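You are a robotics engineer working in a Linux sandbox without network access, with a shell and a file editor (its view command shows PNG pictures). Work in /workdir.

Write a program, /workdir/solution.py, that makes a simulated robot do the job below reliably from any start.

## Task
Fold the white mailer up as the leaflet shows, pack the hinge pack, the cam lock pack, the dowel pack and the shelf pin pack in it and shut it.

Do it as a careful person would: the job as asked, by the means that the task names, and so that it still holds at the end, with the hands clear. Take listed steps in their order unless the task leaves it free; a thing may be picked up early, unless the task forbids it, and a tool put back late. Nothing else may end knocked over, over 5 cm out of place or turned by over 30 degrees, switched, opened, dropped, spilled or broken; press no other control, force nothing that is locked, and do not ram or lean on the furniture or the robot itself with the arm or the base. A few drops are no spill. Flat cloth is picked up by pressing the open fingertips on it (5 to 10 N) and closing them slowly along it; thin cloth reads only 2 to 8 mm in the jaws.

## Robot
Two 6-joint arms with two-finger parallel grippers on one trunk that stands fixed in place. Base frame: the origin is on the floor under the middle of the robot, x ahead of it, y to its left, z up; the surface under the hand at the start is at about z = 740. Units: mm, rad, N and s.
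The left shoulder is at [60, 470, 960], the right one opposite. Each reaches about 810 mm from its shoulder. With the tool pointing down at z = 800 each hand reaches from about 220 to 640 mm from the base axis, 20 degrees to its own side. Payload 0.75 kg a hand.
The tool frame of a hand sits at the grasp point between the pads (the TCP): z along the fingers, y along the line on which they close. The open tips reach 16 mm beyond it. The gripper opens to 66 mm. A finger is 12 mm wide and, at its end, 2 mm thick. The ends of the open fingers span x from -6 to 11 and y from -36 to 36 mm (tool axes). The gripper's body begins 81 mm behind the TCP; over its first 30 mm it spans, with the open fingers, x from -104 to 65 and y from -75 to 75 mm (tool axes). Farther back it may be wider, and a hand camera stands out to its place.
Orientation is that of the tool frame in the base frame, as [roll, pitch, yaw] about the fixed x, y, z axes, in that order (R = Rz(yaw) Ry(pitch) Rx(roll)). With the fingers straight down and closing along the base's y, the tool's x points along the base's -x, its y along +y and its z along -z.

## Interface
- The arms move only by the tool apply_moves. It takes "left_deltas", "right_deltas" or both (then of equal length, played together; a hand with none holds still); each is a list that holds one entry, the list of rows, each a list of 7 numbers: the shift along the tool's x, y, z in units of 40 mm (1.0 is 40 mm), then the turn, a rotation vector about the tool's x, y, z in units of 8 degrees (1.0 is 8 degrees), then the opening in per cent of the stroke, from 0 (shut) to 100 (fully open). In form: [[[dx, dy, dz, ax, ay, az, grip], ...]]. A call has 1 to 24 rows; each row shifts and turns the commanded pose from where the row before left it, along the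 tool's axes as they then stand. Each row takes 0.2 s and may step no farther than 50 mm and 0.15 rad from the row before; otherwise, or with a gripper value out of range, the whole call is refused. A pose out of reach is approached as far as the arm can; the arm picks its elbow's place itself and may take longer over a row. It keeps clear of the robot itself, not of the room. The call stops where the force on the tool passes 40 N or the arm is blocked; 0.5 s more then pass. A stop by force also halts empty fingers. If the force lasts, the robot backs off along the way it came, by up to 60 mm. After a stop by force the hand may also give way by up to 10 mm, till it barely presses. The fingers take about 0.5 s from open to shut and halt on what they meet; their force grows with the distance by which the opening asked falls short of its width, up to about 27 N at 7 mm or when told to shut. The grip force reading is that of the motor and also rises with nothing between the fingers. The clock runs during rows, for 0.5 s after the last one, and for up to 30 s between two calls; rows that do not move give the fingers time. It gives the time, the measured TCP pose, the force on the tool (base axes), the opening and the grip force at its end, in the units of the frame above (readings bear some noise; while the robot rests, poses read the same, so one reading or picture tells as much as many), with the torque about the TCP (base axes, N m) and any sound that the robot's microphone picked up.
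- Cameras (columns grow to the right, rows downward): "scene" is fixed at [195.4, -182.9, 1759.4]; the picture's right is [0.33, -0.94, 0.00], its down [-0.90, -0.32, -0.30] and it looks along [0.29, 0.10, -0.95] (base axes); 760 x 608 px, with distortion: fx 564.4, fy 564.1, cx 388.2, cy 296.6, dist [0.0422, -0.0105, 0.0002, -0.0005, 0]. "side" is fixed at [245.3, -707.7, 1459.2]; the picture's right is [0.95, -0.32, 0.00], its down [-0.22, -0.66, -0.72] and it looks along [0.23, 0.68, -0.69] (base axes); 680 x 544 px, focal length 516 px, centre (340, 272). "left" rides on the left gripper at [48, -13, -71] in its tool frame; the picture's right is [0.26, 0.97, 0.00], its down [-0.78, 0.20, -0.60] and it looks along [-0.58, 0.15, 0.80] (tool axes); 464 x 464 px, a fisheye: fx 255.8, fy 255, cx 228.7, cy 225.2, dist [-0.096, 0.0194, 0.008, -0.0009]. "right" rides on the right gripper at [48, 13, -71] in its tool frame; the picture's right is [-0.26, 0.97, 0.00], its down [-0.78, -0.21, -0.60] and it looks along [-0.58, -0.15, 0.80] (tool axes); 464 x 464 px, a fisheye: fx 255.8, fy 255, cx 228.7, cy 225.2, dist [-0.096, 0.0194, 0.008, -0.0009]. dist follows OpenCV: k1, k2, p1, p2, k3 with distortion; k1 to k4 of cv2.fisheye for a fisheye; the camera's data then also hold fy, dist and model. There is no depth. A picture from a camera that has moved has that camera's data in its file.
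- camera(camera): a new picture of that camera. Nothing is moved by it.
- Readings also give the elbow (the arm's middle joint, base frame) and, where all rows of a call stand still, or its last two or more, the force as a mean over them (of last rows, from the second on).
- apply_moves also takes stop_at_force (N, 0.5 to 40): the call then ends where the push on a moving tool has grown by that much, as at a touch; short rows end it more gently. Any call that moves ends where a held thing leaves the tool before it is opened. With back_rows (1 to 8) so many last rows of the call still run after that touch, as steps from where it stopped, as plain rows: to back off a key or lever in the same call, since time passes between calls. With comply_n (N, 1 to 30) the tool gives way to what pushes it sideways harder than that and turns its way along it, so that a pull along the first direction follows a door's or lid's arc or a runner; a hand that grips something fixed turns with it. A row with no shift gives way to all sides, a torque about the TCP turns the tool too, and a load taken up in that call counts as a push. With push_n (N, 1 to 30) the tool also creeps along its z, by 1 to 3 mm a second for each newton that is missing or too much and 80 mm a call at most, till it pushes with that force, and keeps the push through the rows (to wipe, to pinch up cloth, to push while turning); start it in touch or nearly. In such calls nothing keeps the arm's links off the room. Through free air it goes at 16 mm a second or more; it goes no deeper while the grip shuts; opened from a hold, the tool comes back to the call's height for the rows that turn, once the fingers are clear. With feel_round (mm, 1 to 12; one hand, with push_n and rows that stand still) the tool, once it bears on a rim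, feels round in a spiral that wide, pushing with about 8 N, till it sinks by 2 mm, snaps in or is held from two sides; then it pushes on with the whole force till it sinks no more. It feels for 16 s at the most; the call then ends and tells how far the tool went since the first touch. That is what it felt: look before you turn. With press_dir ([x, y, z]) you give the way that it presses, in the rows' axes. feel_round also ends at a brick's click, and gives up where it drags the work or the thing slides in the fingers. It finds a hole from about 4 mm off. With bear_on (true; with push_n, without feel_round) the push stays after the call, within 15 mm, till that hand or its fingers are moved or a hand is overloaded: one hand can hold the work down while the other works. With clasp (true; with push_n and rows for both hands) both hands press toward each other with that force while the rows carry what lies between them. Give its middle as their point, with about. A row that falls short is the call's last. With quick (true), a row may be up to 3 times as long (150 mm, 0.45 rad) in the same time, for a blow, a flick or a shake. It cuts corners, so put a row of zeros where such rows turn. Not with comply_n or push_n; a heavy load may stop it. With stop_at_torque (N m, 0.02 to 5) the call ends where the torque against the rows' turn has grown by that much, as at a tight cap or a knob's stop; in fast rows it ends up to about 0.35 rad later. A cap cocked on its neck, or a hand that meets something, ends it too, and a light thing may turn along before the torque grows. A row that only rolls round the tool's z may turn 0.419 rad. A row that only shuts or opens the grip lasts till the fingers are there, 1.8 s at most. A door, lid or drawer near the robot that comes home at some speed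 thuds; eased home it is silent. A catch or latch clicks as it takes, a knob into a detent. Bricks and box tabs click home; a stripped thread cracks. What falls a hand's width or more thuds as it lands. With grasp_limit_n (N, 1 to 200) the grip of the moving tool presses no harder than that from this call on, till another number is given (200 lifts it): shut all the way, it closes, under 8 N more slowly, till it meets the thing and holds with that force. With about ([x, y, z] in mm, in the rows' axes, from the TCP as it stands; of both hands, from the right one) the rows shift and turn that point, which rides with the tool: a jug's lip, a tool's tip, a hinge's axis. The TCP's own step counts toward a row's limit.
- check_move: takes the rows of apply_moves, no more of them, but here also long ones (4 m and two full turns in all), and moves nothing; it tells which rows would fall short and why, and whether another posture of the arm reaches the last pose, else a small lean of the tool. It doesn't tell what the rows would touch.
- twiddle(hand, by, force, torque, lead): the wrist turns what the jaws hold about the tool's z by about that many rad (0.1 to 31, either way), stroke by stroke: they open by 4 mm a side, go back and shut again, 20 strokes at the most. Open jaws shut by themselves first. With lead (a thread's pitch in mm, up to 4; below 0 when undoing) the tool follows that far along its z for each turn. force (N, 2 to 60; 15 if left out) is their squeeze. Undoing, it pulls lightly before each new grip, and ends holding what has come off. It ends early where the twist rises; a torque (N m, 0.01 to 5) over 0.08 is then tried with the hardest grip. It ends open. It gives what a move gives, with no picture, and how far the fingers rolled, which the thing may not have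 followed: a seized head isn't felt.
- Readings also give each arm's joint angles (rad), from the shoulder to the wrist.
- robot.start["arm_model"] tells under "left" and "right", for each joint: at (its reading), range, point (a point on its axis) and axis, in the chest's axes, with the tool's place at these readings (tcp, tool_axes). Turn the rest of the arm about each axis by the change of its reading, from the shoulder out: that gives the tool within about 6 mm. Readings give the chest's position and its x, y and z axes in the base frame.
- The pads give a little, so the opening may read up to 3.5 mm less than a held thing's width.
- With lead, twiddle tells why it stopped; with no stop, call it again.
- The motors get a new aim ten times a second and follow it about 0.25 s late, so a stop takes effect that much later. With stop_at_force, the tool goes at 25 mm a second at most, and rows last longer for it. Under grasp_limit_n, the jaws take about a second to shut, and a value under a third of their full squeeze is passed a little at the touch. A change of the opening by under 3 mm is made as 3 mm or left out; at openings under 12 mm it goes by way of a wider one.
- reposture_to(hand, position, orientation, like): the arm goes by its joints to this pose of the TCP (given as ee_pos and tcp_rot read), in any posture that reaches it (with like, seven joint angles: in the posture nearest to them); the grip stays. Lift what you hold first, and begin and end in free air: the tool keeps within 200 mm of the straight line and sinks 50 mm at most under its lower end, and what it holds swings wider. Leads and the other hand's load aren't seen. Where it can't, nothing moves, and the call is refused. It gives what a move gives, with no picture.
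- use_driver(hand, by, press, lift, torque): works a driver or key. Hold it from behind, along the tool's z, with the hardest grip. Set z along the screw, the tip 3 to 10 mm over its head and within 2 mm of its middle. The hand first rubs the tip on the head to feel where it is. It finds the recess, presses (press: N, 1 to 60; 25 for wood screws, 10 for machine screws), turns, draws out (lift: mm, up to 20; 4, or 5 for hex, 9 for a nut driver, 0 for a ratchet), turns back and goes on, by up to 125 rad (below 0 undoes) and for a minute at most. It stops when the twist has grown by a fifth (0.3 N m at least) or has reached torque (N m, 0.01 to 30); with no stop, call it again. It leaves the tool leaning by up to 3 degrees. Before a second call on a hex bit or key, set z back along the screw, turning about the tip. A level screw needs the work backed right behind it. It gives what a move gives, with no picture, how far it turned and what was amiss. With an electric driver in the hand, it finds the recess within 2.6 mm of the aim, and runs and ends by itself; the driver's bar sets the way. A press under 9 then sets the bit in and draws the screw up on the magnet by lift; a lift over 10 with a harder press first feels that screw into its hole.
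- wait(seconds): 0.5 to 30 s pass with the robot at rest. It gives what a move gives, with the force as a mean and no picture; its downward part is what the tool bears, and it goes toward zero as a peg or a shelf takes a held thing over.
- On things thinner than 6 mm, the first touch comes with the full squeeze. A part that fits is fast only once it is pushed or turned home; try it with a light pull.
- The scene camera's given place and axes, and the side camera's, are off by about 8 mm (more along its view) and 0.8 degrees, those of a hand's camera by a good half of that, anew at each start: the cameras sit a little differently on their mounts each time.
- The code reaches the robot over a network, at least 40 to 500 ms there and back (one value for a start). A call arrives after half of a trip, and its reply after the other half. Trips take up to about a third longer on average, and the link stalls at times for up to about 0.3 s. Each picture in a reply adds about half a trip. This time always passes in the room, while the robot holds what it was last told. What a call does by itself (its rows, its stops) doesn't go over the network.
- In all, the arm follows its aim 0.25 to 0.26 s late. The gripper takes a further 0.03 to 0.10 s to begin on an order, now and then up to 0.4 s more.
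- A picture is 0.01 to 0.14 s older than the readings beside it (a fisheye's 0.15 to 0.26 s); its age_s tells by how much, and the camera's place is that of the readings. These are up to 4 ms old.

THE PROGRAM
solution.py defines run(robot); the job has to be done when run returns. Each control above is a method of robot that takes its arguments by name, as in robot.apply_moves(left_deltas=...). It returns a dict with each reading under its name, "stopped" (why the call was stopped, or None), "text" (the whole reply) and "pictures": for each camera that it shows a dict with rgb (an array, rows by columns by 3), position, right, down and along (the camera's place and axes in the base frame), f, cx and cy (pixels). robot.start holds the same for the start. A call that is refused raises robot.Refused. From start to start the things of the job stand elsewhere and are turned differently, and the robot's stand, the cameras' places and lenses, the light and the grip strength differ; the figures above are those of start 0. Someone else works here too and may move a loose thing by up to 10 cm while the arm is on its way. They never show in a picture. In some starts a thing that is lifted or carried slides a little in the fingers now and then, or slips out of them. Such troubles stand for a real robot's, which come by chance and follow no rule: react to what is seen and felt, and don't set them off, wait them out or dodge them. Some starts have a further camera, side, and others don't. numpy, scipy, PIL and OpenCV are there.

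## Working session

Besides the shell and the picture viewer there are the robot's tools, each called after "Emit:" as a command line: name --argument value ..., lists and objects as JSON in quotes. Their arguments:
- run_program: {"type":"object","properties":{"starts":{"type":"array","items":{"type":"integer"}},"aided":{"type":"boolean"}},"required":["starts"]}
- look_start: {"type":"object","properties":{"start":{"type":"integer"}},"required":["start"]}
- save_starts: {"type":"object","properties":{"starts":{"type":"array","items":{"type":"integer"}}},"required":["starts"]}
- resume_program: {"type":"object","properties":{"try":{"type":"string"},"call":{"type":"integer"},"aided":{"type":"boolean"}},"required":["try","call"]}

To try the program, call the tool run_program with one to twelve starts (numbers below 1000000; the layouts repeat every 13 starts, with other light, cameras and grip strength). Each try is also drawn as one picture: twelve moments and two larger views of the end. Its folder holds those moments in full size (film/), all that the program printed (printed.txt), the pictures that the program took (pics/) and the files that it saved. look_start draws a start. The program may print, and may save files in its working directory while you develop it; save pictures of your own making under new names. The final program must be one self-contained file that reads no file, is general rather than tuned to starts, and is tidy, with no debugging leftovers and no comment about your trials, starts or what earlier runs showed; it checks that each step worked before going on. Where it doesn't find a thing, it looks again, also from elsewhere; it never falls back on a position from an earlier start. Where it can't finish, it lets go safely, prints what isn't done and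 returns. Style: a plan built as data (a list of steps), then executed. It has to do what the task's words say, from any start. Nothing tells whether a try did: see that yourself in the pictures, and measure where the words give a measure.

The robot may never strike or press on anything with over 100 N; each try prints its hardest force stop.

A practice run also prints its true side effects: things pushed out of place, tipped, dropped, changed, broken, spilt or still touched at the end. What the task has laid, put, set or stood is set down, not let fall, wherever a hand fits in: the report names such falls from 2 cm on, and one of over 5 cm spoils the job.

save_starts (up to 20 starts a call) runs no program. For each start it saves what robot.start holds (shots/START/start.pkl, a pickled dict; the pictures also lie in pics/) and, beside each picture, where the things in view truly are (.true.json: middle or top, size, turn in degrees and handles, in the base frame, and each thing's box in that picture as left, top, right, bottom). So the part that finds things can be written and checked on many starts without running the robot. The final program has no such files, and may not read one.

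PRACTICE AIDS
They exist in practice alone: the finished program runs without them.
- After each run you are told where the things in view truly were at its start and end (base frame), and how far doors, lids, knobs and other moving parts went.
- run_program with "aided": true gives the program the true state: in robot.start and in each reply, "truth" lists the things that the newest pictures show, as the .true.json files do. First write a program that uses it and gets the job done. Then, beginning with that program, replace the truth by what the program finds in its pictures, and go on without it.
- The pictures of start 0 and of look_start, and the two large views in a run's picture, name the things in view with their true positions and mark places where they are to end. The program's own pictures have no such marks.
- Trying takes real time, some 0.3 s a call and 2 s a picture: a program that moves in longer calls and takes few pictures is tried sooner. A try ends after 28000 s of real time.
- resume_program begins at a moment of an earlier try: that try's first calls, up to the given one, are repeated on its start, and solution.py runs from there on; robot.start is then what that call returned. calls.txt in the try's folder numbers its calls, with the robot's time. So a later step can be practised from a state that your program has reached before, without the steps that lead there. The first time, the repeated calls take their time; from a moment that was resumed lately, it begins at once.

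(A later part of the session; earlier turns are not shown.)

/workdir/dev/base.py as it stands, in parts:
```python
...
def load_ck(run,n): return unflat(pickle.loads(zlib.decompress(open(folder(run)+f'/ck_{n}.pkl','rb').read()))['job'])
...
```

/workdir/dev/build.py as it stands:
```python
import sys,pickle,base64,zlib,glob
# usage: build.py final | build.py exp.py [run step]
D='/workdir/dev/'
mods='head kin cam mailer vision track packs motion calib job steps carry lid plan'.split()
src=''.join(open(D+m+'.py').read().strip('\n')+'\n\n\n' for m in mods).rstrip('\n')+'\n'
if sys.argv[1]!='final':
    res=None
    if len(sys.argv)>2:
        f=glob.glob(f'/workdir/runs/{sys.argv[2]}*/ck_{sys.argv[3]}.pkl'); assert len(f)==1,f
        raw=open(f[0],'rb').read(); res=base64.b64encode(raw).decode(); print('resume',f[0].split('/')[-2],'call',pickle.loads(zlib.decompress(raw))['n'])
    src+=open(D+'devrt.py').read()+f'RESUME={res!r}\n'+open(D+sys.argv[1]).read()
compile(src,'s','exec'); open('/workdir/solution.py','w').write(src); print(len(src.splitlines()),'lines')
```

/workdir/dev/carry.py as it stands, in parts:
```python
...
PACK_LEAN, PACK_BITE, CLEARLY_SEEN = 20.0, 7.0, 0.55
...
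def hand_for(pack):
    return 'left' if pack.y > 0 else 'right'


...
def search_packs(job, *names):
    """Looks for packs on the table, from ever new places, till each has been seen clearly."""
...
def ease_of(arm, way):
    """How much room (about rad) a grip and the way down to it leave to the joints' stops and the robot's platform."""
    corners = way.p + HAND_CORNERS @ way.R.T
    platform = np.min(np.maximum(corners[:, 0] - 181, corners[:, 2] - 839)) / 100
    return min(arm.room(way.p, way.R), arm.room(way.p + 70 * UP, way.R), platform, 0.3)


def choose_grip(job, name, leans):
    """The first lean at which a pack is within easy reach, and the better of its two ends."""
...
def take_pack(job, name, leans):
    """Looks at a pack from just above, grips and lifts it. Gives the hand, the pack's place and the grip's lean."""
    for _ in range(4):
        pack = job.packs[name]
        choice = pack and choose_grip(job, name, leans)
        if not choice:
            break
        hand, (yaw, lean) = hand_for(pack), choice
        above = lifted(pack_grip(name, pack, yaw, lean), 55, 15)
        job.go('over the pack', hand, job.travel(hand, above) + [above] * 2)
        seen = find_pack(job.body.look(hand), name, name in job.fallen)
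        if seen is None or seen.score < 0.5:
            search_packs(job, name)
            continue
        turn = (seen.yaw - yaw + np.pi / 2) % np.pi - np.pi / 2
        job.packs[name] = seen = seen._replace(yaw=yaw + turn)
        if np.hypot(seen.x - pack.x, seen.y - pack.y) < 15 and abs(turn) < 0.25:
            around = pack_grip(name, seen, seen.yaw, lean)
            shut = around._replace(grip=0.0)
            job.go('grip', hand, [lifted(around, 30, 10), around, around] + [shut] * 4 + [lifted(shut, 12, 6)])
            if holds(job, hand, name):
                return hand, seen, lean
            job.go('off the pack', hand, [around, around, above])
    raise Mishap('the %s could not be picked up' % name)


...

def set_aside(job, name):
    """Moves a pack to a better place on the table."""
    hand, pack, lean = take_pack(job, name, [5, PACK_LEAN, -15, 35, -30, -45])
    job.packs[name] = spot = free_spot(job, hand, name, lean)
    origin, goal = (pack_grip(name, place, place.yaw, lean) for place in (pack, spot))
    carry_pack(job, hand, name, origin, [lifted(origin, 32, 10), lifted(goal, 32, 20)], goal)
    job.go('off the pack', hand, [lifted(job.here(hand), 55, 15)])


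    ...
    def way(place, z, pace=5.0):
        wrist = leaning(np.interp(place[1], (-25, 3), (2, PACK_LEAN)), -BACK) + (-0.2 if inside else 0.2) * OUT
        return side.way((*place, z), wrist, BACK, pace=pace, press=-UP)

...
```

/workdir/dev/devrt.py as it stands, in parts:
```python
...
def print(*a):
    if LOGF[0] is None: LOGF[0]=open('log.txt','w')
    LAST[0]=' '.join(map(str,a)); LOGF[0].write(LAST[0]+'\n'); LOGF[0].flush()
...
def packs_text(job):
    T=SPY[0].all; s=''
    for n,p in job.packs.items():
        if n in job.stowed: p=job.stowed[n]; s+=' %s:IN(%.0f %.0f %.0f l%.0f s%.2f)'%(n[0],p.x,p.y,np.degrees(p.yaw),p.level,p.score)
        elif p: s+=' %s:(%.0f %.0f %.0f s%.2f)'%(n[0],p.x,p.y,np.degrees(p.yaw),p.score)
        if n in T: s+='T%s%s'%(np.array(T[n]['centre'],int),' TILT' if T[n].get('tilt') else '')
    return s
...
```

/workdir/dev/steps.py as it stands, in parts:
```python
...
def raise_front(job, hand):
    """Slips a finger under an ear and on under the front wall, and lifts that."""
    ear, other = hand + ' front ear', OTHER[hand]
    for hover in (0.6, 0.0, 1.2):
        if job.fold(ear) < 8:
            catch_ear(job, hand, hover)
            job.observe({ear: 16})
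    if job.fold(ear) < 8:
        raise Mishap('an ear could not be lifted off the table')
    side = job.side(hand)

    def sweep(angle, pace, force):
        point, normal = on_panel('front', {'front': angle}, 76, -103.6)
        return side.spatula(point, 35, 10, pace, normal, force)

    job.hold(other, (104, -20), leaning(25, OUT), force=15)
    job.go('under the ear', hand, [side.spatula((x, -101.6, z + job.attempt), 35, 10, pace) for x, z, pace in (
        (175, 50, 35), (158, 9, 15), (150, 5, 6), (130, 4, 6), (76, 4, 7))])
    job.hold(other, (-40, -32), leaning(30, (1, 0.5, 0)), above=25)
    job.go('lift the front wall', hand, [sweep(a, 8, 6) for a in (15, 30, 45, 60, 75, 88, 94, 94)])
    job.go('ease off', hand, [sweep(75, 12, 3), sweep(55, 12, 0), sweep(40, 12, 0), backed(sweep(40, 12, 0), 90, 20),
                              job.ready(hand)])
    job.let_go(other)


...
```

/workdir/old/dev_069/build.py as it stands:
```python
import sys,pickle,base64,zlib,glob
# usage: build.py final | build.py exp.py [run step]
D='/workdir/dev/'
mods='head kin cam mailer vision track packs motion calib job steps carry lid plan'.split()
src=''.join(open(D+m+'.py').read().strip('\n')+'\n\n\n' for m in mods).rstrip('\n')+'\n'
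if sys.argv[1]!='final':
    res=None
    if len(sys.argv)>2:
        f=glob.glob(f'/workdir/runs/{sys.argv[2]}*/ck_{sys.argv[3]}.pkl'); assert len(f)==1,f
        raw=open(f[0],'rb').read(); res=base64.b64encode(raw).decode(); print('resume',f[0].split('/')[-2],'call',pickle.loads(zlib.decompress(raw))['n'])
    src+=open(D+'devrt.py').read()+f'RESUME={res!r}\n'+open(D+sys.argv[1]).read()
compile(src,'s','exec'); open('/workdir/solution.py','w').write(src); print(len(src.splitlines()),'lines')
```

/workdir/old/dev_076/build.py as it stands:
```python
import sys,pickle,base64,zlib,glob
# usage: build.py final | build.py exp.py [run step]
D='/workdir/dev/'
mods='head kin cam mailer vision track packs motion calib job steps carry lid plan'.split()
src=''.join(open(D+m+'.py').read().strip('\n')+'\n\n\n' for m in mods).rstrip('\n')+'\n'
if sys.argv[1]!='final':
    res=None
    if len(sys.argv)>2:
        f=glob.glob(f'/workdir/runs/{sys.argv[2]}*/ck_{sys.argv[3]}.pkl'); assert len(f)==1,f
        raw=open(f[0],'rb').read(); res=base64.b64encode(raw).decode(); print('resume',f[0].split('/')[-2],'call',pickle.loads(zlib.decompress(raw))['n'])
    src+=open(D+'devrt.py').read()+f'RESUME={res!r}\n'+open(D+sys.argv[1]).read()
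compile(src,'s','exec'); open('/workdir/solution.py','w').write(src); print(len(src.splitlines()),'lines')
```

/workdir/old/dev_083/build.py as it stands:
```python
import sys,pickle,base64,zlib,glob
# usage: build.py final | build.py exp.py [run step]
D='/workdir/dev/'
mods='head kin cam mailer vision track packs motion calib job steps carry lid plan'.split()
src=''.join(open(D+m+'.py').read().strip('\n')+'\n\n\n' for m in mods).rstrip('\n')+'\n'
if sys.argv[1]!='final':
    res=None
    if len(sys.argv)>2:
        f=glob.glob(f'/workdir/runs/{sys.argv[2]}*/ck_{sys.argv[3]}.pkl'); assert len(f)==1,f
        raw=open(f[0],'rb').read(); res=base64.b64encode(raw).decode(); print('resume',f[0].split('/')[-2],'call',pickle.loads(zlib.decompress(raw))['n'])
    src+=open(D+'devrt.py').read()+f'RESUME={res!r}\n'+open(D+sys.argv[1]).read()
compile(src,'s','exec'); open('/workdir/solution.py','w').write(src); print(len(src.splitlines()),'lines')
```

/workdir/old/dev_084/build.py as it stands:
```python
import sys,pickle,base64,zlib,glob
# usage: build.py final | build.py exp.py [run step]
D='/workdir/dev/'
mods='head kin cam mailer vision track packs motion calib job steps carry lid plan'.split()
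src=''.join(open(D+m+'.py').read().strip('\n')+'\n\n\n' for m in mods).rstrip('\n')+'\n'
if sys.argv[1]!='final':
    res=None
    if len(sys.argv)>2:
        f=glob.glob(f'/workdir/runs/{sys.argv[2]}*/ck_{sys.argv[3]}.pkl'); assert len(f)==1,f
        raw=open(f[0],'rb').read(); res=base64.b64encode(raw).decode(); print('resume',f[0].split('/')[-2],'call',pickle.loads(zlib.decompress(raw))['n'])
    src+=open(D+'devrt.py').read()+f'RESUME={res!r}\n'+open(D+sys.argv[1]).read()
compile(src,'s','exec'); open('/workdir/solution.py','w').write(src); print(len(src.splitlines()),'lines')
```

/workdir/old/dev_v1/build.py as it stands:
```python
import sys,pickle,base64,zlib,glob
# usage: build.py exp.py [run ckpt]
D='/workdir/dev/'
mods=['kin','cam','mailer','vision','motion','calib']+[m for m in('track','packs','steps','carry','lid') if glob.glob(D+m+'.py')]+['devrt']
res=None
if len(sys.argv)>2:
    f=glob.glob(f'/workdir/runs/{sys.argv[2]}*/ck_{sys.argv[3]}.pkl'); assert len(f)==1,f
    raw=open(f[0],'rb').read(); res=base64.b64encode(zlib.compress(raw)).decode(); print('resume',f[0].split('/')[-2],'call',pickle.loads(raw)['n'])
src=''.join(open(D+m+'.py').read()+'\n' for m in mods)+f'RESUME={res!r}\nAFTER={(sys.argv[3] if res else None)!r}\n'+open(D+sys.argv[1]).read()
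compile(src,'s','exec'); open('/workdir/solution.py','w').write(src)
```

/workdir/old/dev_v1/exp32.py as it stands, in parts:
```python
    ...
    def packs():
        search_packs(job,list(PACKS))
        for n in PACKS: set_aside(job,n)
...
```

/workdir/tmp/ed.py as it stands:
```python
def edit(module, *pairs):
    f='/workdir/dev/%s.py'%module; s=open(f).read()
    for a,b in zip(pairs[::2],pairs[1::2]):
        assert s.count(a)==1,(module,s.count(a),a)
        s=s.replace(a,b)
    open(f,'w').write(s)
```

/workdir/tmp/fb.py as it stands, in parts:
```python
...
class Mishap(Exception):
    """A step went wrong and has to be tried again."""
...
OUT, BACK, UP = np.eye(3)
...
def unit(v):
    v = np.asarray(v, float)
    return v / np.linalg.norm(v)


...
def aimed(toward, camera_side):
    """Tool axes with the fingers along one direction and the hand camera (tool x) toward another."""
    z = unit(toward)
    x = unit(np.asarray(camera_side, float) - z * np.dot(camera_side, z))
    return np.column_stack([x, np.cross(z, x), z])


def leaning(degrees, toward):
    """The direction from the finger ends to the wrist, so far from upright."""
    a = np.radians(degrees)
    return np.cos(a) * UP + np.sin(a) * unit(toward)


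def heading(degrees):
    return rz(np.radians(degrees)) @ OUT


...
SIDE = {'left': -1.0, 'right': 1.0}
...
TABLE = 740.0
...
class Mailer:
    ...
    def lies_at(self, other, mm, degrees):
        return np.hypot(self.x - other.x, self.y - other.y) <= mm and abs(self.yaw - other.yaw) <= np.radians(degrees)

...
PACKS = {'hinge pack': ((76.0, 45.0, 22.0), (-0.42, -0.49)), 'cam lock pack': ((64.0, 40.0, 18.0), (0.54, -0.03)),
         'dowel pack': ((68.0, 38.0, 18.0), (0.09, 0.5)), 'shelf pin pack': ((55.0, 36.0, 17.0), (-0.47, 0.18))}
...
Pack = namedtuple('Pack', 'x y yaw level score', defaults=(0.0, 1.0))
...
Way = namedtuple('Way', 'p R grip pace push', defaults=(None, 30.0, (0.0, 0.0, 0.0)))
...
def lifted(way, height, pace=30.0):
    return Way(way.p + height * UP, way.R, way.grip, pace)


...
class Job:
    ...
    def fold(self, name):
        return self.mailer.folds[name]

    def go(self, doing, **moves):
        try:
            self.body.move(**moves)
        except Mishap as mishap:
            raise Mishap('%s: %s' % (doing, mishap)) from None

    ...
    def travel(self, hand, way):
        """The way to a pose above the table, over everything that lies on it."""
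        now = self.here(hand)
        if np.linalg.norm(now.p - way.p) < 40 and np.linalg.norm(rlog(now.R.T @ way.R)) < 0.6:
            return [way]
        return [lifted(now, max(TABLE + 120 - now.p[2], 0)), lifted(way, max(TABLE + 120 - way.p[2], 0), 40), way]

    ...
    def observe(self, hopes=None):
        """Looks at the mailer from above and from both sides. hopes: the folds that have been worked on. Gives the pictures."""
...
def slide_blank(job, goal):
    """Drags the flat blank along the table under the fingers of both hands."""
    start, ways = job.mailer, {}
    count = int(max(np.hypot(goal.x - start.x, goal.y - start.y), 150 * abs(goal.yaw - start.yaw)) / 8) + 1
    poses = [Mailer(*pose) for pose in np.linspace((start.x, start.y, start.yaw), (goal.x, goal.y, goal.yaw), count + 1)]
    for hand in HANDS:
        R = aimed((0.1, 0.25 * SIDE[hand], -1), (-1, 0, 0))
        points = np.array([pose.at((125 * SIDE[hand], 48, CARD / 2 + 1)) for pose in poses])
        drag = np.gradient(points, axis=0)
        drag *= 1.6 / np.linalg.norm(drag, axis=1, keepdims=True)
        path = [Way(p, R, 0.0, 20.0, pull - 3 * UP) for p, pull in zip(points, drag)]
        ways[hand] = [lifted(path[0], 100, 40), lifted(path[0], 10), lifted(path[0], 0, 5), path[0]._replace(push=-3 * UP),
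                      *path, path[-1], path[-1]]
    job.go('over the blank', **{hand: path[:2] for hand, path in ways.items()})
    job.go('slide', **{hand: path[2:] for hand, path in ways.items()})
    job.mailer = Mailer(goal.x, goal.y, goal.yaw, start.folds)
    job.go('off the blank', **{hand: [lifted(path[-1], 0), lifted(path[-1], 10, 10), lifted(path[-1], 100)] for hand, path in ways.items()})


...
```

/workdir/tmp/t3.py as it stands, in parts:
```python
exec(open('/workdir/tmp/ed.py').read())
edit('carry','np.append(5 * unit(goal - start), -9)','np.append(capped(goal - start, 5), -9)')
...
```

View /workdir/tmp/s.png

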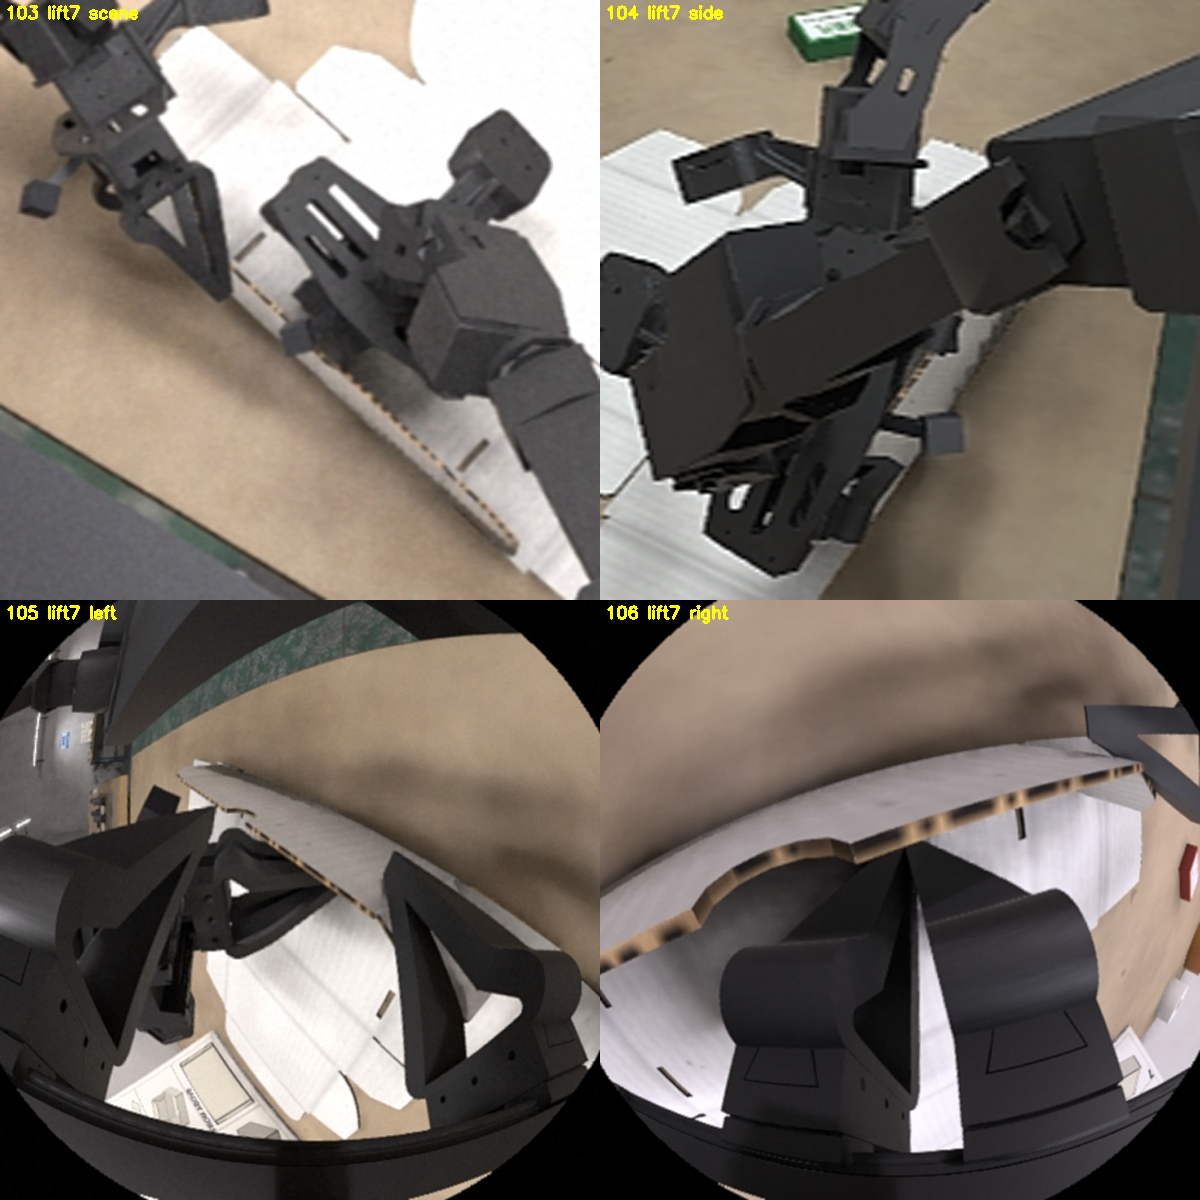

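```bash
cd /workdir; python3 - <<'E'
exec(open('tmp/ed.py').read())
edit('steps',
'''    """Drags the flat blank along the table under the fingers of both hands."""
    start, ways = job.mailer, {}
    count = int(max(np.hypot(goal.x - start.x, goal.y - start.y), 150 * abs(goal.yaw - start.yaw)) / 8) + 1
    poses = np.linspace((start.x, start.y, start.yaw), (goal.x, goal.y, goal.yaw), count + 1)
''','''    """Drags the flat blank along the table under the fingers of both hands. They go a little farther, as they slip."""
    start, ways = job.mailer, {}
    first, last = (np.array([mailer.x, mailer.y, mailer.yaw]) for mailer in (start, goal))
    slip = np.array([7, 7, np.radians(4)])
    shift = last - first + np.clip(0.6 * (last - first), -slip, slip)
    poses = np.linspace(first, first + shift, int(max(np.hypot(*shift[:2]), 150 * abs(shift[2])) / 8) + 2)
''',
'''    for _ in range(4):
        if job.mailer.lies_at(goal, 17, 7):
            return
        (slide_blank if job.fold('front') < 70 else shift_mailer)(job, goal)
        job.observe()
    raise Mishap('the mailer would not move to its place')
''','''    moves_left = 4
    while not job.mailer.lies_at(goal, 17, 7):
        if not moves_left:
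            raise Mishap('the mailer would not move to its place')
        moves_left -= 1
        (slide_blank if job.fold('front') < 70 else shift_mailer)(job, goal)
        job.observe()
''',
"for a in (15, 30, 45, 60, 75, 88, 94, 94)])","for a in (15, 30, 45, 60, 70, 76, 82, 82)])")
edit('carry',
'''def set_aside(job, name):
    """Moves a pack to a better place on the table."""
    hand, pack, lean = take_pack(job, name, [5, PACK_LEAN, -15, 35, -30, -45])
''','''def draw_nearer(job, name):
    """Bears on a pack that the jaws cannot get round and drags it toward the middle of the arm's reach."""
    pack = job.packs[name]
    hand = hand_for(pack)
    arm, inward = job.body.arms[hand], unit((400 - pack.x, -400 * SIDE[hand] - pack.y, 0))
    top = np.array([pack.x, pack.y, TABLE + pack.level + PACKS[name][0][2]]) + 5 * inward
    on = max((Way(top, aimed(-leaning(lean, heading(turn)), heading(turn)), 0.0, 5.0)
              for lean in (15, 30, 45) for turn in range(0, 360, 20)), key=lambda way: ease_of(arm, way))
    if ease_of(arm, on) < 0:
        raise Mishap('the %s is out of reach' % name)
    drawn = on._replace(p=top + 50 * inward)
    job.go('over the pack', hand, job.travel(hand, lifted(on, 30)) + [lifted(on, 8, 10), on, on._replace(push=-8 * UP)])
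    job.go('slide the pack', hand, [way._replace(push=3 * inward - 8 * UP) for way in (on, drawn, drawn)])
    job.go('off the pack', hand, [drawn, lifted(drawn, 55, 15)])
    search_packs(job, name)


def set_aside(job, name):
    """Moves a pack to a better place on the table."""
    leans = [5, PACK_LEAN, -15, 35, -30, -45]
    for _ in range(3):
        if job.packs[name] and not choose_grip(job, name, leans):
            draw_nearer(job, name)
    hand, pack, lean = take_pack(job, name, leans)
''')
E
cat > tmp/r2.py <<'E'
exec(open('/workdir/dev/base.py').read())
job=load_ck('073_start39',1); arm=job.body.arms['left']; name='hinge pack'
leans=[5, PACK_LEAN, -15, 35, -30, -45]
def best(pack):
    hand='left'; inward=unit((400 - pack.x, -400 * SIDE[hand] - pack.y, 0))
    top = np.array([pack.x, pack.y, TABLE + 22]) + 5 * inward
    return max(ease_of(arm,Way(top, aimed(-leaning(lean, heading(turn)), heading(turn)), 0.0, 5.0)) for lean in (15, 30, 45) for turn in range(0, 360, 20))
for y in range(560,40,-50):
    s='%4d '%y
    for x in range(180,800,30):
        n=0
        for yaw in (0,45,90,135):
            job.packs[name]=Pack(x,y,np.radians(yaw)); n+=bool(choose_grip(job,name,leans))
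        s+=' %d%s '%(n,'d' if n<4 and best(job.packs[name])>=0 else ' ')
    print(s)
print('     '+''.join('%4d'%x for x in range(180,800,30)))
E
python3 tmp/r2.py
```

```text
 560  1d  2d  3d  4   4   4   4   4   4   4   4   4   4   4   4   4   3d  3d  2d  2d  1d 
 510  1d  3d  3d  4   4   4   4   4   4   4   4   4   4   4   4   4   3d  3d  3d  1d  1d 
 460  1d  3d  3d  4   4   4   4   4   4   4   4   4   4   4   4   4   3d  3d  3d  1d  1d 
 410  1d  3d  3d  4   4   4   4   4   4   4   4   4   4   4   4   4   3d  3d  3d  2d  1d 
 360  1d  3d  3d  4   4   4   4   4   4   4   4   4   4   4   4   4   3d  3d  2d  2d  1d 
 310  1d  2d  3d  4   4   4   4   4   4   4   4   4   4   4   4   4   3d  2d  2d  2d  1d 
 260  1d  2d  3d  4   4   4   4   4   4   4   4   4   4   4   4   4   2d  2d  2d  1d  0  
 210  1d  2d  3d  4   4   4   4   4   4   4   4   4   4   4   4   2d  2d  2d  2d  0d  0  
 160  1d  3d  3d  4   4   4   4   4   4   4   4   4   4   4   3d  2d  2d  2d  1d  0   0  
 110  1d  3d  3d  4   4   4   4   4   4   4   4   4   3d  3d  3d  2d  2d  1d  0   0   0  
  60  1d  3d  3d  4   4   4   4   4   4   4   4   3d  3d  3d  2d  2d  1d  0   0   0   0  
      180 210 240 270 300 330 360 390 420 450 480 510 540 570 600 630 660 690 720 750 780
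```

```bash
cd /workdir; cat > dev/e3.py <<'E'
LAST_STEP=3
_choose=choose_grip
def choose_grip(job,name,leans): return _choose(job,name,[l for l in leans if l>-20 and l<30])
_draw=draw_nearer
def draw_nearer(job,name):
    print('DRAW',name,packs_text(job)); _draw(job,name); print('DRAWN',name,packs_text(job))
E
python3 dev/build.py e3.py
```

```text
2138 lines
```

Emit:
run_program --starts '[104,10,11,111,36,3]' --aided true

```text
start 104: the program ran to its end; ended at 258 s after 108 calls; force stops 0; side effects: none; picture: runs/086_start104/film.png
truly, at the start (base frame, mm): white mailer middle [339.0, -84.0, 741.0], turned -121.0 degrees; hinge pack middle [683.0, 164.0, 751.0], turned 13.0 degrees; white mailer inside top [342.0, -86.0, 743.0], turned -121.0 degrees; cam lock pack middle [479.0, 331.0, 749.0], turned 121.0 degrees; dowel pack middle [385.0, -405.0, 749.0], turned -13.0 degrees; shelf pin pack middle [567.0, -364.0, 748.0], turned 8.0 degrees; white mailer right back ear middle [348.0, -231.0, 741.0], turned to 0.0 degrees (shut 90.0, open 0.0); white mailer right outer wall middle [272.0, -193.0, 741.0], turned to -0.0 degrees (shut 90.0, open 0.0); white mailer right lid wing middle [428.0, -266.0, 741.0], turned to 0.0 degrees (shut 90.0, open 0.0); white mailer right wall top middle [255.0, -221.0, 741.0], turned to 0.0 degrees (shut 90.0, open 0.0); white mailer back wall middle [412.0, -129.0, 741.0], turned to -0.0 degrees (shut 90.0, open 0.0); white mailer right inner wall middle [238.0, -249.0, 741.0], turned to 0.0 degrees (shut 90.0, open 0.0); white mailer lid middle [484.0, -173.0, 741.0], turned to -0.0 degrees (shut 90.0, open 0.0); white mailer right front ear middle [204.0, -142.0, 741.0], turned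 to -0.0 degrees (shut 90.0, open 0.0); white mailer left front ear middle [329.0, 62.0, 741.0], turned to -0.0 degrees (shut 90.0, open 0.0); white mailer front wall middle [266.0, -39.0, 741.0], turned to 0.0 degrees (shut 90.0, open 0.0)
truly, at the end (base frame, mm): white mailer middle [355.0, -6.0, 742.0], turned -102.0 degrees; hinge pack middle [573.0, 383.0, 751.0], turned 13.0 degrees; white mailer inside top [359.0, -7.0, 743.0], turned -102.0 degrees; cam lock pack middle [479.0, 331.0, 749.0], turned 121.0 degrees; dowel pack middle [376.0, -423.0, 749.0], turned -13.0 degrees; shelf pin pack middle [559.0, -363.0, 748.0], turned -22.0 degrees; white mailer right inner wall middle [315.0, -195.0, 743.0], turned to 0.4 degrees (shut 90.0, open 0.0); white mailer left inner wall middle [394.0, 183.0, 742.0], turned to -0.0 degrees (shut 90.0, open 0.0); white mailer right wall top middle [322.0, -164.0, 742.0], turned to 0.6 degrees (shut 90.0, open 0.0); white mailer left wall top middle [387.0, 151.0, 742.0], turned to 0.3 degrees (shut 90.0, open 0.0); white mailer right front ear middle [257.0, -108.0, 763.0], turned to 1.2 degrees (shut 90.0, open 0.0); white mailer left front ear middle [311.0, 124.0, 768.0], turned to 18.8 degrees (shut 90.0, open 0.0); white mailer right outer wall middle [329.0, -131.0, 742.0], turned to 0.6 degrees (shut 90.0, open 0.0); white mailer left outer wall middle [381.0, 119.0, 742.0], turned to 0.0 degrees (shut 90.0, open 0.0); white mailer left back ear middle [462.0, 94.0, 742.0], turned to 0.1 degrees (shut 90.0, open 0.0); white mailer right back ear middle [413.0, -141.0, 742.0], turned to 1.3 degrees (shut 90.0, open 0.0)
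truly, parts that move: white mailer right back ear turns from 90 (shut) to 0 (open) degrees: 0 at the start, 0 to 4.3 on the way, 1.3 at the end; white mailer right outer wall turns from 90 (shut) to 0 (open) degrees: -0 at the start, -0 to 4.7 on the way, 0.6 at the end; white mailer right lid wing turns from 90 (shut) to 0 (open) degrees: 0 at the start, 0 to 0 on the way, 0 at the end; white mailer right wall top turns from 90 (shut) to 0 (open) degrees: 0 at the start, 0 to 0.6 on the way, 0.6 at the end; white mailer back wall turns from 90 (shut) to 0 (open) degrees: -0 at the start, -0 to 0.2 on the way, -0 at the end; white mailer right inner wall turns from 90 (shut) to 0 (open) degrees: 0 at the start, 0 to 0.4 on the way, 0.4 at the end; white mailer lid turns from 90 (shut) to 0 (open) degrees: -0 at the start, -0 to -0 on the way, -0 at the end; white mailer right front ear turns from 90 (shut) to 0 (open) degrees: -0 at the start, -0 to 4.4 on the way, 1.2 at the end
@3 raise the front wall: call 108, 256 s, attempts 1

start 10: the program ran to its end; ended at 237 s after 106 calls; force stops 0; side effects: none; picture: runs/086_start10/film.png
truly, at the start (base frame, mm): white mailer middle [369.0, 10.0, 741.0], turned -57.0 degrees; hinge pack middle [669.0, 235.0, 751.0], turned -156.0 degrees; white mailer inside top [372.0, 12.0, 743.0], turned -57.0 degrees; cam lock pack middle [550.0, 311.0, 749.0], turned -87.0 degrees; dowel pack middle [435.0, -266.0, 749.0], turned 14.0 degrees; shelf pin pack middle [444.0, -342.0, 748.0], turned -43.0 degrees; white mailer left back ear middle [375.0, 156.0, 741.0], turned to 0.0 degrees (shut 90.0, open 0.0); white mailer left lid wing middle [454.0, 194.0, 741.0], turned to 0.0 degrees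 (shut 90.0, open 0.0); white mailer left outer wall middle [300.0, 118.0, 741.0], turned to -0.0 degrees (shut 90.0, open 0.0); white mailer left wall top middle [282.0, 145.0, 741.0], turned to 0.0 degrees (shut 90.0, open 0.0); white mailer right front ear middle [362.0, -137.0, 741.0], turned to -0.0 degrees (shut 90.0, open 0.0); white mailer left inner wall middle [264.0, 172.0, 741.0], turned to 0.0 degrees (shut 90.0, open 0.0); white mailer back wall middle [441.0, 56.0, 741.0], turned to -0.0 degrees (shut 90.0, open 0.0); white mailer front wall middle [297.0, -36.0, 741.0], turned to 0.0 degrees (shut 90.0, open 0.0); white mailer right outer wall middle [438.0, -98.0, 741.0], turned to -0.0 degrees (shut 90.0, open 0.0); white mailer lid middle [512.0, 102.0, 741.0], turned to -0.0 degrees (shut 90.0, open 0.0)
truly, at the end (base frame, mm): white mailer middle [348.0, -2.0, 741.0], turned -104.0 degrees; hinge pack middle [581.0, 421.0, 751.0], turned -155.0 degrees; white mailer inside top [352.0, -3.0, 743.0], turned -104.0 degrees; cam lock pack middle [500.0, 336.0, 749.0], turned -87.0 degrees; dowel pack middle [559.0, -340.0, 749.0], turned -16.0 degrees; shelf pin pack middle [444.0, -342.0, 748.0], turned -43.0 degrees; white mailer right inner wall middle [302.0, -189.0, 743.0], turned to 0.3 degrees (shut 90.0, open 0.0); white mailer left inner wall middle [394.0, 186.0, 742.0], turned to -0.0 degrees (shut 90.0, open 0.0); white mailer right wall top middle [309.0, -158.0, 742.0], turned to 0.5 degrees (shut 90.0, open 0.0); white mailer left wall top middle [386.0, 154.0, 742.0], turned to 0.1 degrees (shut 90.0, open 0.0); white mailer right front ear middle [246.0, -100.0, 763.0], turned to 1.2 degrees (shut 90.0, open 0.0); white mailer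 left front ear middle [309.0, 130.0, 768.0], turned to 19.3 degrees (shut 90.0, open 0.0); white mailer right outer wall middle [317.0, -126.0, 742.0], turned to 0.8 degrees (shut 90.0, open 0.0); white mailer left outer wall middle [378.0, 122.0, 742.0], turned to 0.0 degrees (shut 90.0, open 0.0); white mailer right back ear middle [401.0, -138.0, 742.0], turned to 1.4 degrees (shut 90.0, open 0.0); white mailer left back ear middle [459.0, 94.0, 742.0], turned to 0.1 degrees (shut 90.0, open 0.0)
truly, parts that move: white mailer left back ear turns from 90 (shut) to 0 (open) degrees: 0 at the start, 0 to 0.1 on the way, 0.1 at the end; white mailer left lid wing turns from 90 (shut) to 0 (open) degrees: 0 at the start, 0 to 0 on the way, 0 at the end; white mailer left outer wall turns from 90 (shut) to 0 (open) degrees: -0 at the start, -0.4 to 0.1 on the way, 0 at the end; white mailer left wall top turns from 90 (shut) to 0 (open) degrees: 0 at the start, 0 to 0.1 on the way, 0.1 at the end; white mailer right front ear turns from 90 (shut) to 0 (open) degrees: -0 at the start, -0 to 4.3 on the way, 1.2 at the end; white mailer left inner wall turns from 90 (shut) to 0 (open) degrees: 0 at the start, 0 to 0 on the way, -0 at the end; white mailer back wall turns from 90 (shut) to 0 (open) degrees: -0 at the start, -0 to 0.2 on the way, -0 at the end; white mailer front wall turns from 90 (shut) to 0 (open) degrees: 0 at the start, 0 to 94.7 on the way, 48 at the end
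@3 raise the front wall: call 106, 234 s, attempts 1

start 11: the program ran to its end; ended at 232 s after 103 calls; force stops 0; side effects: none; picture: runs/086_start11/film.png
truly, at the start (base frame, mm): white mailer middle [318.0, 57.0, 741.0], turned -115.0 degrees; hinge pack middle [585.0, 295.0, 751.0], turned -37.0 degrees; white mailer inside top [322.0, 55.0, 743.0], turned -115.0 degrees; cam lock pack middle [372.0, 356.0, 749.0], turned 152.0 degrees; dowel pack middle [240.0, -283.0, 749.0], turned 128.0 degrees; shelf pin pack middle [572.0, -230.0, 748.0], turned -81.0 degrees; white mailer right back ear middle [344.0, -87.0, 741.0], turned to 0.0 degrees (shut 90.0, open 0.0); white mailer right wall top middle [250.0, -89.0, 741.0], turned to 0.0 degrees (shut 90.0, open 0.0); white mailer right lid wing middle [427.0, -114.0, 741.0], turned to 0.0 degrees (shut 90.0, open 0.0); white mailer right outer wall middle [264.0, -59.0, 741.0], turned to -0.0 degrees (shut 90.0, open 0.0); white mailer right inner wall middle [236.0, -118.0, 741.0], turned to 0.0 degrees (shut 90.0, open 0.0); white mailer back wall middle [396.0, 20.0, 741.0], turned to -0.0 degrees (shut 90.0, open 0.0); white mailer lid middle [472.0, -15.0, 741.0], turned to -0.0 degrees (shut 90.0, open 0.0); white mailer right front ear middle [190.0, -15.0, 741.0], turned to -0.0 degrees (shut 90.0, open 0.0); white mailer left outer wall middle [372.0, 173.0, 741.0], turned to -0.0 degrees (shut 90.0, open 0.0); white mailer left front ear middle [292.0, 202.0, 741.0], turned to -0.0 degrees (shut 90.0, open 0.0)
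truly, at the end (base frame, mm): white mailer middle [354.0, -1.0, 742.0], turned -100.0 degrees; hinge pack middle [581.0, 359.0, 751.0], turned -37.0 degrees; white mailer inside top [358.0, -2.0, 743.0], turned -100.0 degrees; cam lock pack middle [383.0, 419.0, 749.0], turned 153.0 degrees; dowel pack middle [277.0, -422.0, 749.0], turned 129.0 degrees; shelf pin pack middle [579.0, -345.0, 748.0], turned -82.0 degrees; white mailer right inner wall middle [321.0, -191.0, 743.0], turned to 0.2 degrees (shut 90.0, open 0.0); white mailer left inner wall middle [388.0, 189.0, 742.0], turned to 0.0 degrees (shut 90.0, open 0.0); white mailer right wall top middle [326.0, -160.0, 742.0], turned to 0.3 degrees (shut 90.0, open 0.0); white mailer left wall top middle [383.0, 157.0, 742.0], turned to 0.1 degrees (shut 90.0, open 0.0); white mailer right front ear middle [260.0, -106.0, 763.0], turned to 1.0 degrees (shut 90.0, open 0.0); white mailer left front ear middle [307.0, 127.0, 768.0], turned to 19.3 degrees (shut 90.0, open 0.0); white mailer right outer wall middle [332.0, -127.0, 742.0], turned to 0.7 degrees (shut 90.0, open 0.0); white mailer left outer wall middle [377.0, 125.0, 742.0], turned to 0.0 degrees (shut 90.0, open 0.0); white mailer left back ear middle [459.0, 102.0, 742.0], turned to 0.1 degrees (shut 90.0, open 0.0); white mailer right back ear middle [417.0, -134.0, 742.0], turned to 1.2 degrees (shut 90.0, open 0.0)
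truly, parts that move: white mailer right back ear turns from 90 (shut) to 0 (open) degrees: 0 at the start, 0 to 4 on the way, 1.2 at the end; white mailer right wall top turns from 90 (shut) to 0 (open) degrees: 0 at the start, 0 to 0.3 on the way, 0.3 at the end; white mailer right lid wing turns from 90 (shut) to 0 (open) degrees: 0 at the start, 0 to 0.1 on the way, 0.1 at the end; white mailer right outer wall turns from 90 (shut) to 0 (open) degrees: -0 at the start, -0 to 4.3 on the way, 0.7 at the end; white mailer right inner wall turns from 90 (shut) to 0 (open) degrees: 0 at the start, 0 to 0.2 on the way, 0.2 at the end; white mailer back wall turns from 90 (shut) to 0 (open) degrees: -0 at the start, -0 to 0.2 on the way, -0 at the end; white mailer lid turns from 90 (shut) to 0 (open) degrees: -0 at the start, -0 to -0 on the way, -0 at the end; white mailer right front ear turns from 90 (shut) to 0 (open) degrees: -0 at the start, -0 to 4 on the way, 1 at the end
@3 raise the front wall: call 103, 230 s, attempts 1

start 111: the program ran to its end; ended at 205 s after 107 calls; force stops 0; side effects: none; picture: runs/086_start111/film.png
truly, at the start (base frame, mm): white mailer middle [331.0, -77.0, 741.0], turned -79.0 degrees; hinge pack middle [374.0, 339.0, 751.0], turned 109.0 degrees; white mailer inside top [335.0, -76.0, 743.0], turned -79.0 degrees; cam lock pack middle [455.0, 289.0, 749.0], turned 99.0 degrees; dowel pack middle [312.0, -379.0, 749.0], turned -11.0 degrees; shelf pin pack middle [449.0, -321.0, 748.0], turned -158.0 degrees; white mailer right outer wall middle [356.0, -203.0, 741.0], turned to -0.0 degrees (shut 90.0, open 0.0); white mailer right wall top middle [362.0, -235.0, 741.0], turned to 0.0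 degrees (shut 90.0, open 0.0); white mailer right inner wall middle [369.0, -267.0, 741.0], turned to 0.0 degrees (shut 90.0, open 0.0); white mailer right back ear middle [437.0, -178.0, 741.0], turned to 0.0 degrees (shut 90.0, open 0.0); white mailer right front ear middle [271.0, -211.0, 741.0], turned to -0.0 degrees (shut 90.0, open 0.0); white mailer back wall middle [415.0, -60.0, 741.0], turned to -0.0 degrees (shut 90.0, open 0.0); white mailer front wall middle [247.0, -94.0, 741.0], turned to 0.0 degrees (shut 90.0, open 0.0); white mailer right lid wing middle [520.0, -150.0, 741.0], turned to 0.0 degrees (shut 90.0, open 0.0); white mailer left wall top middle [299.0, 80.0, 741.0], turned to 0.0 degrees (shut 90.0, open 0.0); white mailer left inner wall middle [293.0, 112.0, 741.0], turned to 0.0 degrees (shut 90.0, open 0.0)
truly, at the end (base frame, mm): white mailer middle [351.0, -4.0, 741.0], turned -99.0 degrees; hinge pack middle [422.0, 401.0, 751.0], turned 109.0 degrees; white mailer inside top [355.0, -5.0, 743.0], turned -99.0 degrees; cam lock pack middle [522.0, 337.0, 749.0], turned 99.0 degrees; dowel pack middle [317.0, -422.0, 749.0], turned -11.0 degrees; shelf pin pack middle [457.0, -343.0, 748.0], turned -158.0 degrees; white mailer left inner wall middle [380.0, 187.0, 742.0], turned to 0.0 degrees (shut 90.0, open 0.0); white mailer right inner wall middle [321.0, -195.0, 743.0], turned to 0.5 degrees (shut 90.0, open 0.0); white mailer left wall top middle [375.0, 155.0, 742.0], turned to 0.1 degrees (shut 90.0, open 0.0); white mailer right wall top middle [326.0, -163.0, 742.0], turned to 0.7 degrees (shut 90.0, open 0.0); white mailer right front ear middle [258.0, -111.0, 762.0], turned to 1.1 degrees (shut 90.0, open 0.0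); white mailer left front ear middle [299.0, 124.0, 767.0], turned to 18.6 degrees (shut 90.0, open 0.0); white mailer left outer wall middle [370.0, 122.0, 742.0], turned to 0.0 degrees (shut 90.0, open 0.0); white mailer right outer wall middle [331.0, -131.0, 742.0], turned to 0.5 degrees (shut 90.0, open 0.0); white mailer left back ear middle [452.0, 101.0, 742.0], turned to 0.2 degrees (shut 90.0, open 0.0); white mailer right back ear middle [416.0, -136.0, 742.0], turned to 1.3 degrees (shut 90.0, open 0.0)
truly, parts that move: white mailer right outer wall turns from 90 (shut) to 0 (open) degrees: -0 at the start, -0 to 5 on the way, 0.5 at the end; white mailer right wall top turns from 90 (shut) to 0 (open) degrees: 0 at the start, 0 to 0.7 on the way, 0.7 at the end; white mailer right inner wall turns from 90 (shut) to 0 (open) degrees: 0 at the start, 0 to 0.5 on the way, 0.5 at the end; white mailer right back ear turns from 90 (shut) to 0 (open) degrees: 0 at the start, 0 to 4.6 on the way, 1.3 at the end; white mailer right front ear turns from 90 (shut) to 0 (open) degrees: -0 at the start, -0 to 4.7 on the way, 1.1 at the end; white mailer back wall turns from 90 (shut) to 0 (open) degrees: -0 at the start, -0.1 to 0.4 on the way, 0 at the end; white mailer front wall turns from 90 (shut) to 0 (open) degrees: 0 at the start, 0 to 94.5 on the way, 46.9 at the end; white mailer right lid wing turns from 90 (shut) to 0 (open) degrees: 0 at the start, 0 to 0 on the way, 0 at the end
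@3 raise the front wall: call 107, 203 s, attempts 1

start 36: the program ran to its end; ended at 192 s after 99 calls; force stops 0; side effects: none; picture: runs/086_start36/film.png
truly, at the start (base frame, mm): white mailer middle [369.0, 10.0, 741.0], turned -57.0 degrees; hinge pack middle [669.0, 235.0, 751.0], turned -156.0 degrees; white mailer inside top [372.0, 12.0, 743.0], turned -57.0 degrees; cam lock pack middle [550.0, 311.0, 749.0], turned -87.0 degrees; dowel pack middle [435.0, -266.0, 749.0], turned 14.0 degrees; shelf pin pack middle [444.0, -342.0, 748.0], turned -43.0 degrees; white mailer right front ear middle [362.0, -137.0, 741.0], turned to -0.0 degrees (shut 90.0, open 0.0); white mailer right wall top middle [456.0, -126.0, 741.0], turned to 0.0 degrees (shut 90.0, open 0.0); white mailer right outer wall middle [438.0, -98.0, 741.0], turned to -0.0 degrees (shut 90.0, open 0.0); white mailer right inner wall middle [473.0, -153.0, 741.0], turned to 0.0 degrees (shut 90.0, open 0.0); white mailer front wall middle [297.0, -36.0, 741.0], turned to 0.0 degrees (shut 90.0, open 0.0); white mailer right back ear middle [505.0, -45.0, 741.0], turned to 0.0 degrees (shut 90.0, open 0.0); white mailer back wall middle [441.0, 56.0, 741.0], turned to -0.0 degrees (shut 90.0, open 0.0); white mailer right lid wing middle [572.0, 11.0, 741.0], turned to 0.0 degrees (shut 90.0, open 0.0); white mailer left front ear middle [233.0, 65.0, 741.0], turned to -0.0 degrees (shut 90.0, open 0.0); white mailer lid middle [512.0, 102.0, 741.0], turned to -0.0 degrees (shut 90.0, open 0.0)
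truly, at the end (base frame, mm): white mailer middle [344.0, -14.0, 742.0], turned -95.0 degrees; hinge pack middle [582.0, 424.0, 751.0], turned -156.0 degrees; white mailer inside top [348.0, -14.0, 743.0], turned -95.0 degrees; cam lock pack middle [500.0, 342.0, 749.0], turned -88.0 degrees; dowel pack middle [560.0, -340.0, 749.0], turned -16.0 degrees; shelf pin pack middle [444.0, -342.0, 748.0], turned -43.0 degrees; white mailer left inner wall middle [362.0, 178.0, 742.0], turned to -0.0 degrees (shut 90.0, open 0.0); white mailer right inner wall middle [326.0, -206.0, 743.0], turned to 0.2 degrees (shut 90.0, open 0.0); white mailer left wall top middle [359.0, 146.0, 742.0], turned to 0.2 degrees (shut 90.0, open 0.0); white mailer right wall top middle [329.0, -174.0, 742.0], turned to 0.3 degrees (shut 90.0, open 0.0); white mailer right front ear middle [258.0, -126.0, 762.0], turned to 1.1 degrees (shut 90.0, open 0.0); white mailer left front ear middle [286.0, 110.0, 768.0], turned to 19.9 degrees (shut 90.0, open 0.0); white mailer left outer wall middle [356.0, 113.0, 742.0], turned to 0.0 degrees (shut 90.0, open 0.0); white mailer right outer wall middle [332.0, -142.0, 742.0], turned to 0.6 degrees (shut 90.0, open 0.0); white mailer left back ear middle [439.0, 97.0, 742.0], turned to 0.1 degrees (shut 90.0, open 0.0); white mailer right back ear middle [417.0, -141.0, 742.0], turned to 1.2 degrees (shut 90.0, open 0.0)
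truly, parts that move: white mailer right front ear turns from 90 (shut) to 0 (open) degrees: -0 at the start, -0 to 4.2 on the way, 1.1 at the end; white mailer right wall top turns from 90 (shut) to 0 (open) degrees: 0 at the start, 0 to 0.3 on the way, 0.3 at the end; white mailer right outer wall turns from 90 (shut) to 0 (open) degrees: -0 at the start, -0 to 4.5 on the way, 0.6 at the end; white mailer right inner wall turns from 90 (shut) to 0 (open) degrees: 0 at the start, 0 to 0.2 on the way, 0.2 at the end; white mailer front wall turns from 90 (shut) to 0 (open) degrees: 0 at the start, 0 to 94.3 on the way, 46.9 at the end; white mailer right back ear turns from 90 (shut) to 0 (open) degrees: 0 at the start, 0 to 4.2 on the way, 1.2 at the end; white mailer back wall turns from 90 (shut) to 0 (open) degrees: -0 at the start, -0 to 0.3 on the way, 0 at the end; white mailer right lid wing turns from 90 (shut) to 0 (open) degrees: 0 at the start, 0 to 0 on the way, 0 at the end
@3 raise the front wall: call 99, 191 s, attempts 1

start 3: the program ran to its end; ended at 191 s after 93 calls; force stops 0; side effects: none; picture: runs/086_start3/film.png
truly, at the start (base frame, mm): white mailer middle [356.0, -56.0, 741.0], turned -76.0 degrees; hinge pack middle [509.0, 297.0, 751.0], turned -142.0 degrees; white mailer inside top [360.0, -55.0, 743.0], turned -76.0 degrees; cam lock pack middle [251.0, 288.0, 749.0], turned -109.0 degrees; dowel pack middle [251.0, -309.0, 749.0], turned 49.0 degrees; shelf pin pack middle [547.0, -317.0, 748.0], turned -9.0 degrees; white mailer right outer wall middle [386.0, -180.0, 741.0], turned to -0.0 degrees (shut 90.0, open 0.0); white mailer right wall top middle [394.0, -212.0, 741.0], turned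 to 0.0 degrees (shut 90.0, open 0.0); white mailer right inner wall middle [402.0, -243.0, 741.0], turned to 0.0 degrees (shut 90.0, open 0.0); white mailer right front ear middle [302.0, -192.0, 741.0], turned to -0.0 degrees (shut 90.0, open 0.0); white mailer right back ear middle [467.0, -152.0, 741.0], turned to 0.0 degrees (shut 90.0, open 0.0); white mailer left wall top middle [317.0, 101.0, 741.0], turned to 0.0 degrees (shut 90.0, open 0.0); white mailer left outer wall middle [325.0, 69.0, 741.0], turned to -0.0 degrees (shut 90.0, open 0.0); white mailer left inner wall middle [310.0, 132.0, 741.0], turned to 0.0 degrees (shut 90.0, open 0.0); white mailer front wall middle [272.0, -76.0, 741.0], turned to 0.0 degrees (shut 90.0, open 0.0); white mailer left back ear middle [409.0, 81.0, 741.0], turned to 0.0 degrees (shut 90.0, open 0.0)
truly, at the end (base frame, mm): white mailer middle [341.0, -8.0, 742.0], turned -97.0 degrees; hinge pack middle [500.0, 342.0, 751.0], turned -172.0 degrees; white mailer inside top [345.0, -9.0, 743.0], turned -97.0 degrees; cam lock pack middle [277.0, 421.0, 749.0], turned -139.0 degrees; dowel pack middle [278.0, -419.0, 749.0], turned 19.0 degrees; shelf pin pack middle [547.0, -317.0, 748.0], turned -9.0 degrees; white mailer right inner wall middle [316.0, -200.0, 743.0], turned to 0.2 degrees (shut 90.0, open 0.0); white mailer left inner wall middle [366.0, 183.0, 742.0], turned to 0.0 degrees (shut 90.0, open 0.0); white mailer right wall top middle [320.0, -168.0, 742.0], turned to 0.4 degrees (shut 90.0, open 0.0); white mailer left wall top middle [362.0, 151.0, 742.0], turned to 0.1 degrees (shut 90.0, open 0.0); white mailer right front ear middle [251.0, -117.0, 763.0], turned to 1.1 degrees (shut 90.0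, open 0.0); white mailer left front ear middle [288.0, 118.0, 768.0], turned to 18.4 degrees (shut 90.0, open 0.0); white mailer right outer wall middle [325.0, -135.0, 742.0], turned to 0.7 degrees (shut 90.0, open 0.0); white mailer left outer wall middle [358.0, 119.0, 742.0], turned to 0.0 degrees (shut 90.0, open 0.0); white mailer left back ear middle [441.0, 99.0, 742.0], turned to 0.2 degrees (shut 90.0, open 0.0); white mailer right back ear middle [410.0, -138.0, 742.0], turned to 1.2 degrees (shut 90.0, open 0.0)
truly, parts that move: white mailer right outer wall turns from 90 (shut) to 0 (open) degrees: -0 at the start, -0 to 4.6 on the way, 0.7 at the end; white mailer right wall top turns from 90 (shut) to 0 (open) degrees: 0 at the start, 0 to 0.4 on the way, 0.4 at the end; white mailer right inner wall turns from 90 (shut) to 0 (open) degrees: 0 at the start, 0 to 0.2 on the way, 0.2 at the end; white mailer right front ear turns from 90 (shut) to 0 (open) degrees: -0 at the start, -0 to 4.3 on the way, 1.1 at the end; white mailer right back ear turns from 90 (shut) to 0 (open) degrees: 0 at the start, 0 to 4.2 on the way, 1.2 at the end; white mailer left wall top turns from 90 (shut) to 0 (open) degrees: 0 at the start, 0 to 0.1 on the way, 0.1 at the end; white mailer left outer wall turns from 90 (shut) to 0 (open) degrees: -0 at the start, -0.2 to 0.2 on the way, 0 at the end; white mailer left inner wall turns from 90 (shut) to 0 (open) degrees: 0 at the start, 0 to 0 on the way, 0 at the end
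@3 raise the front wall: call 93, 189 s, attempts 1
```

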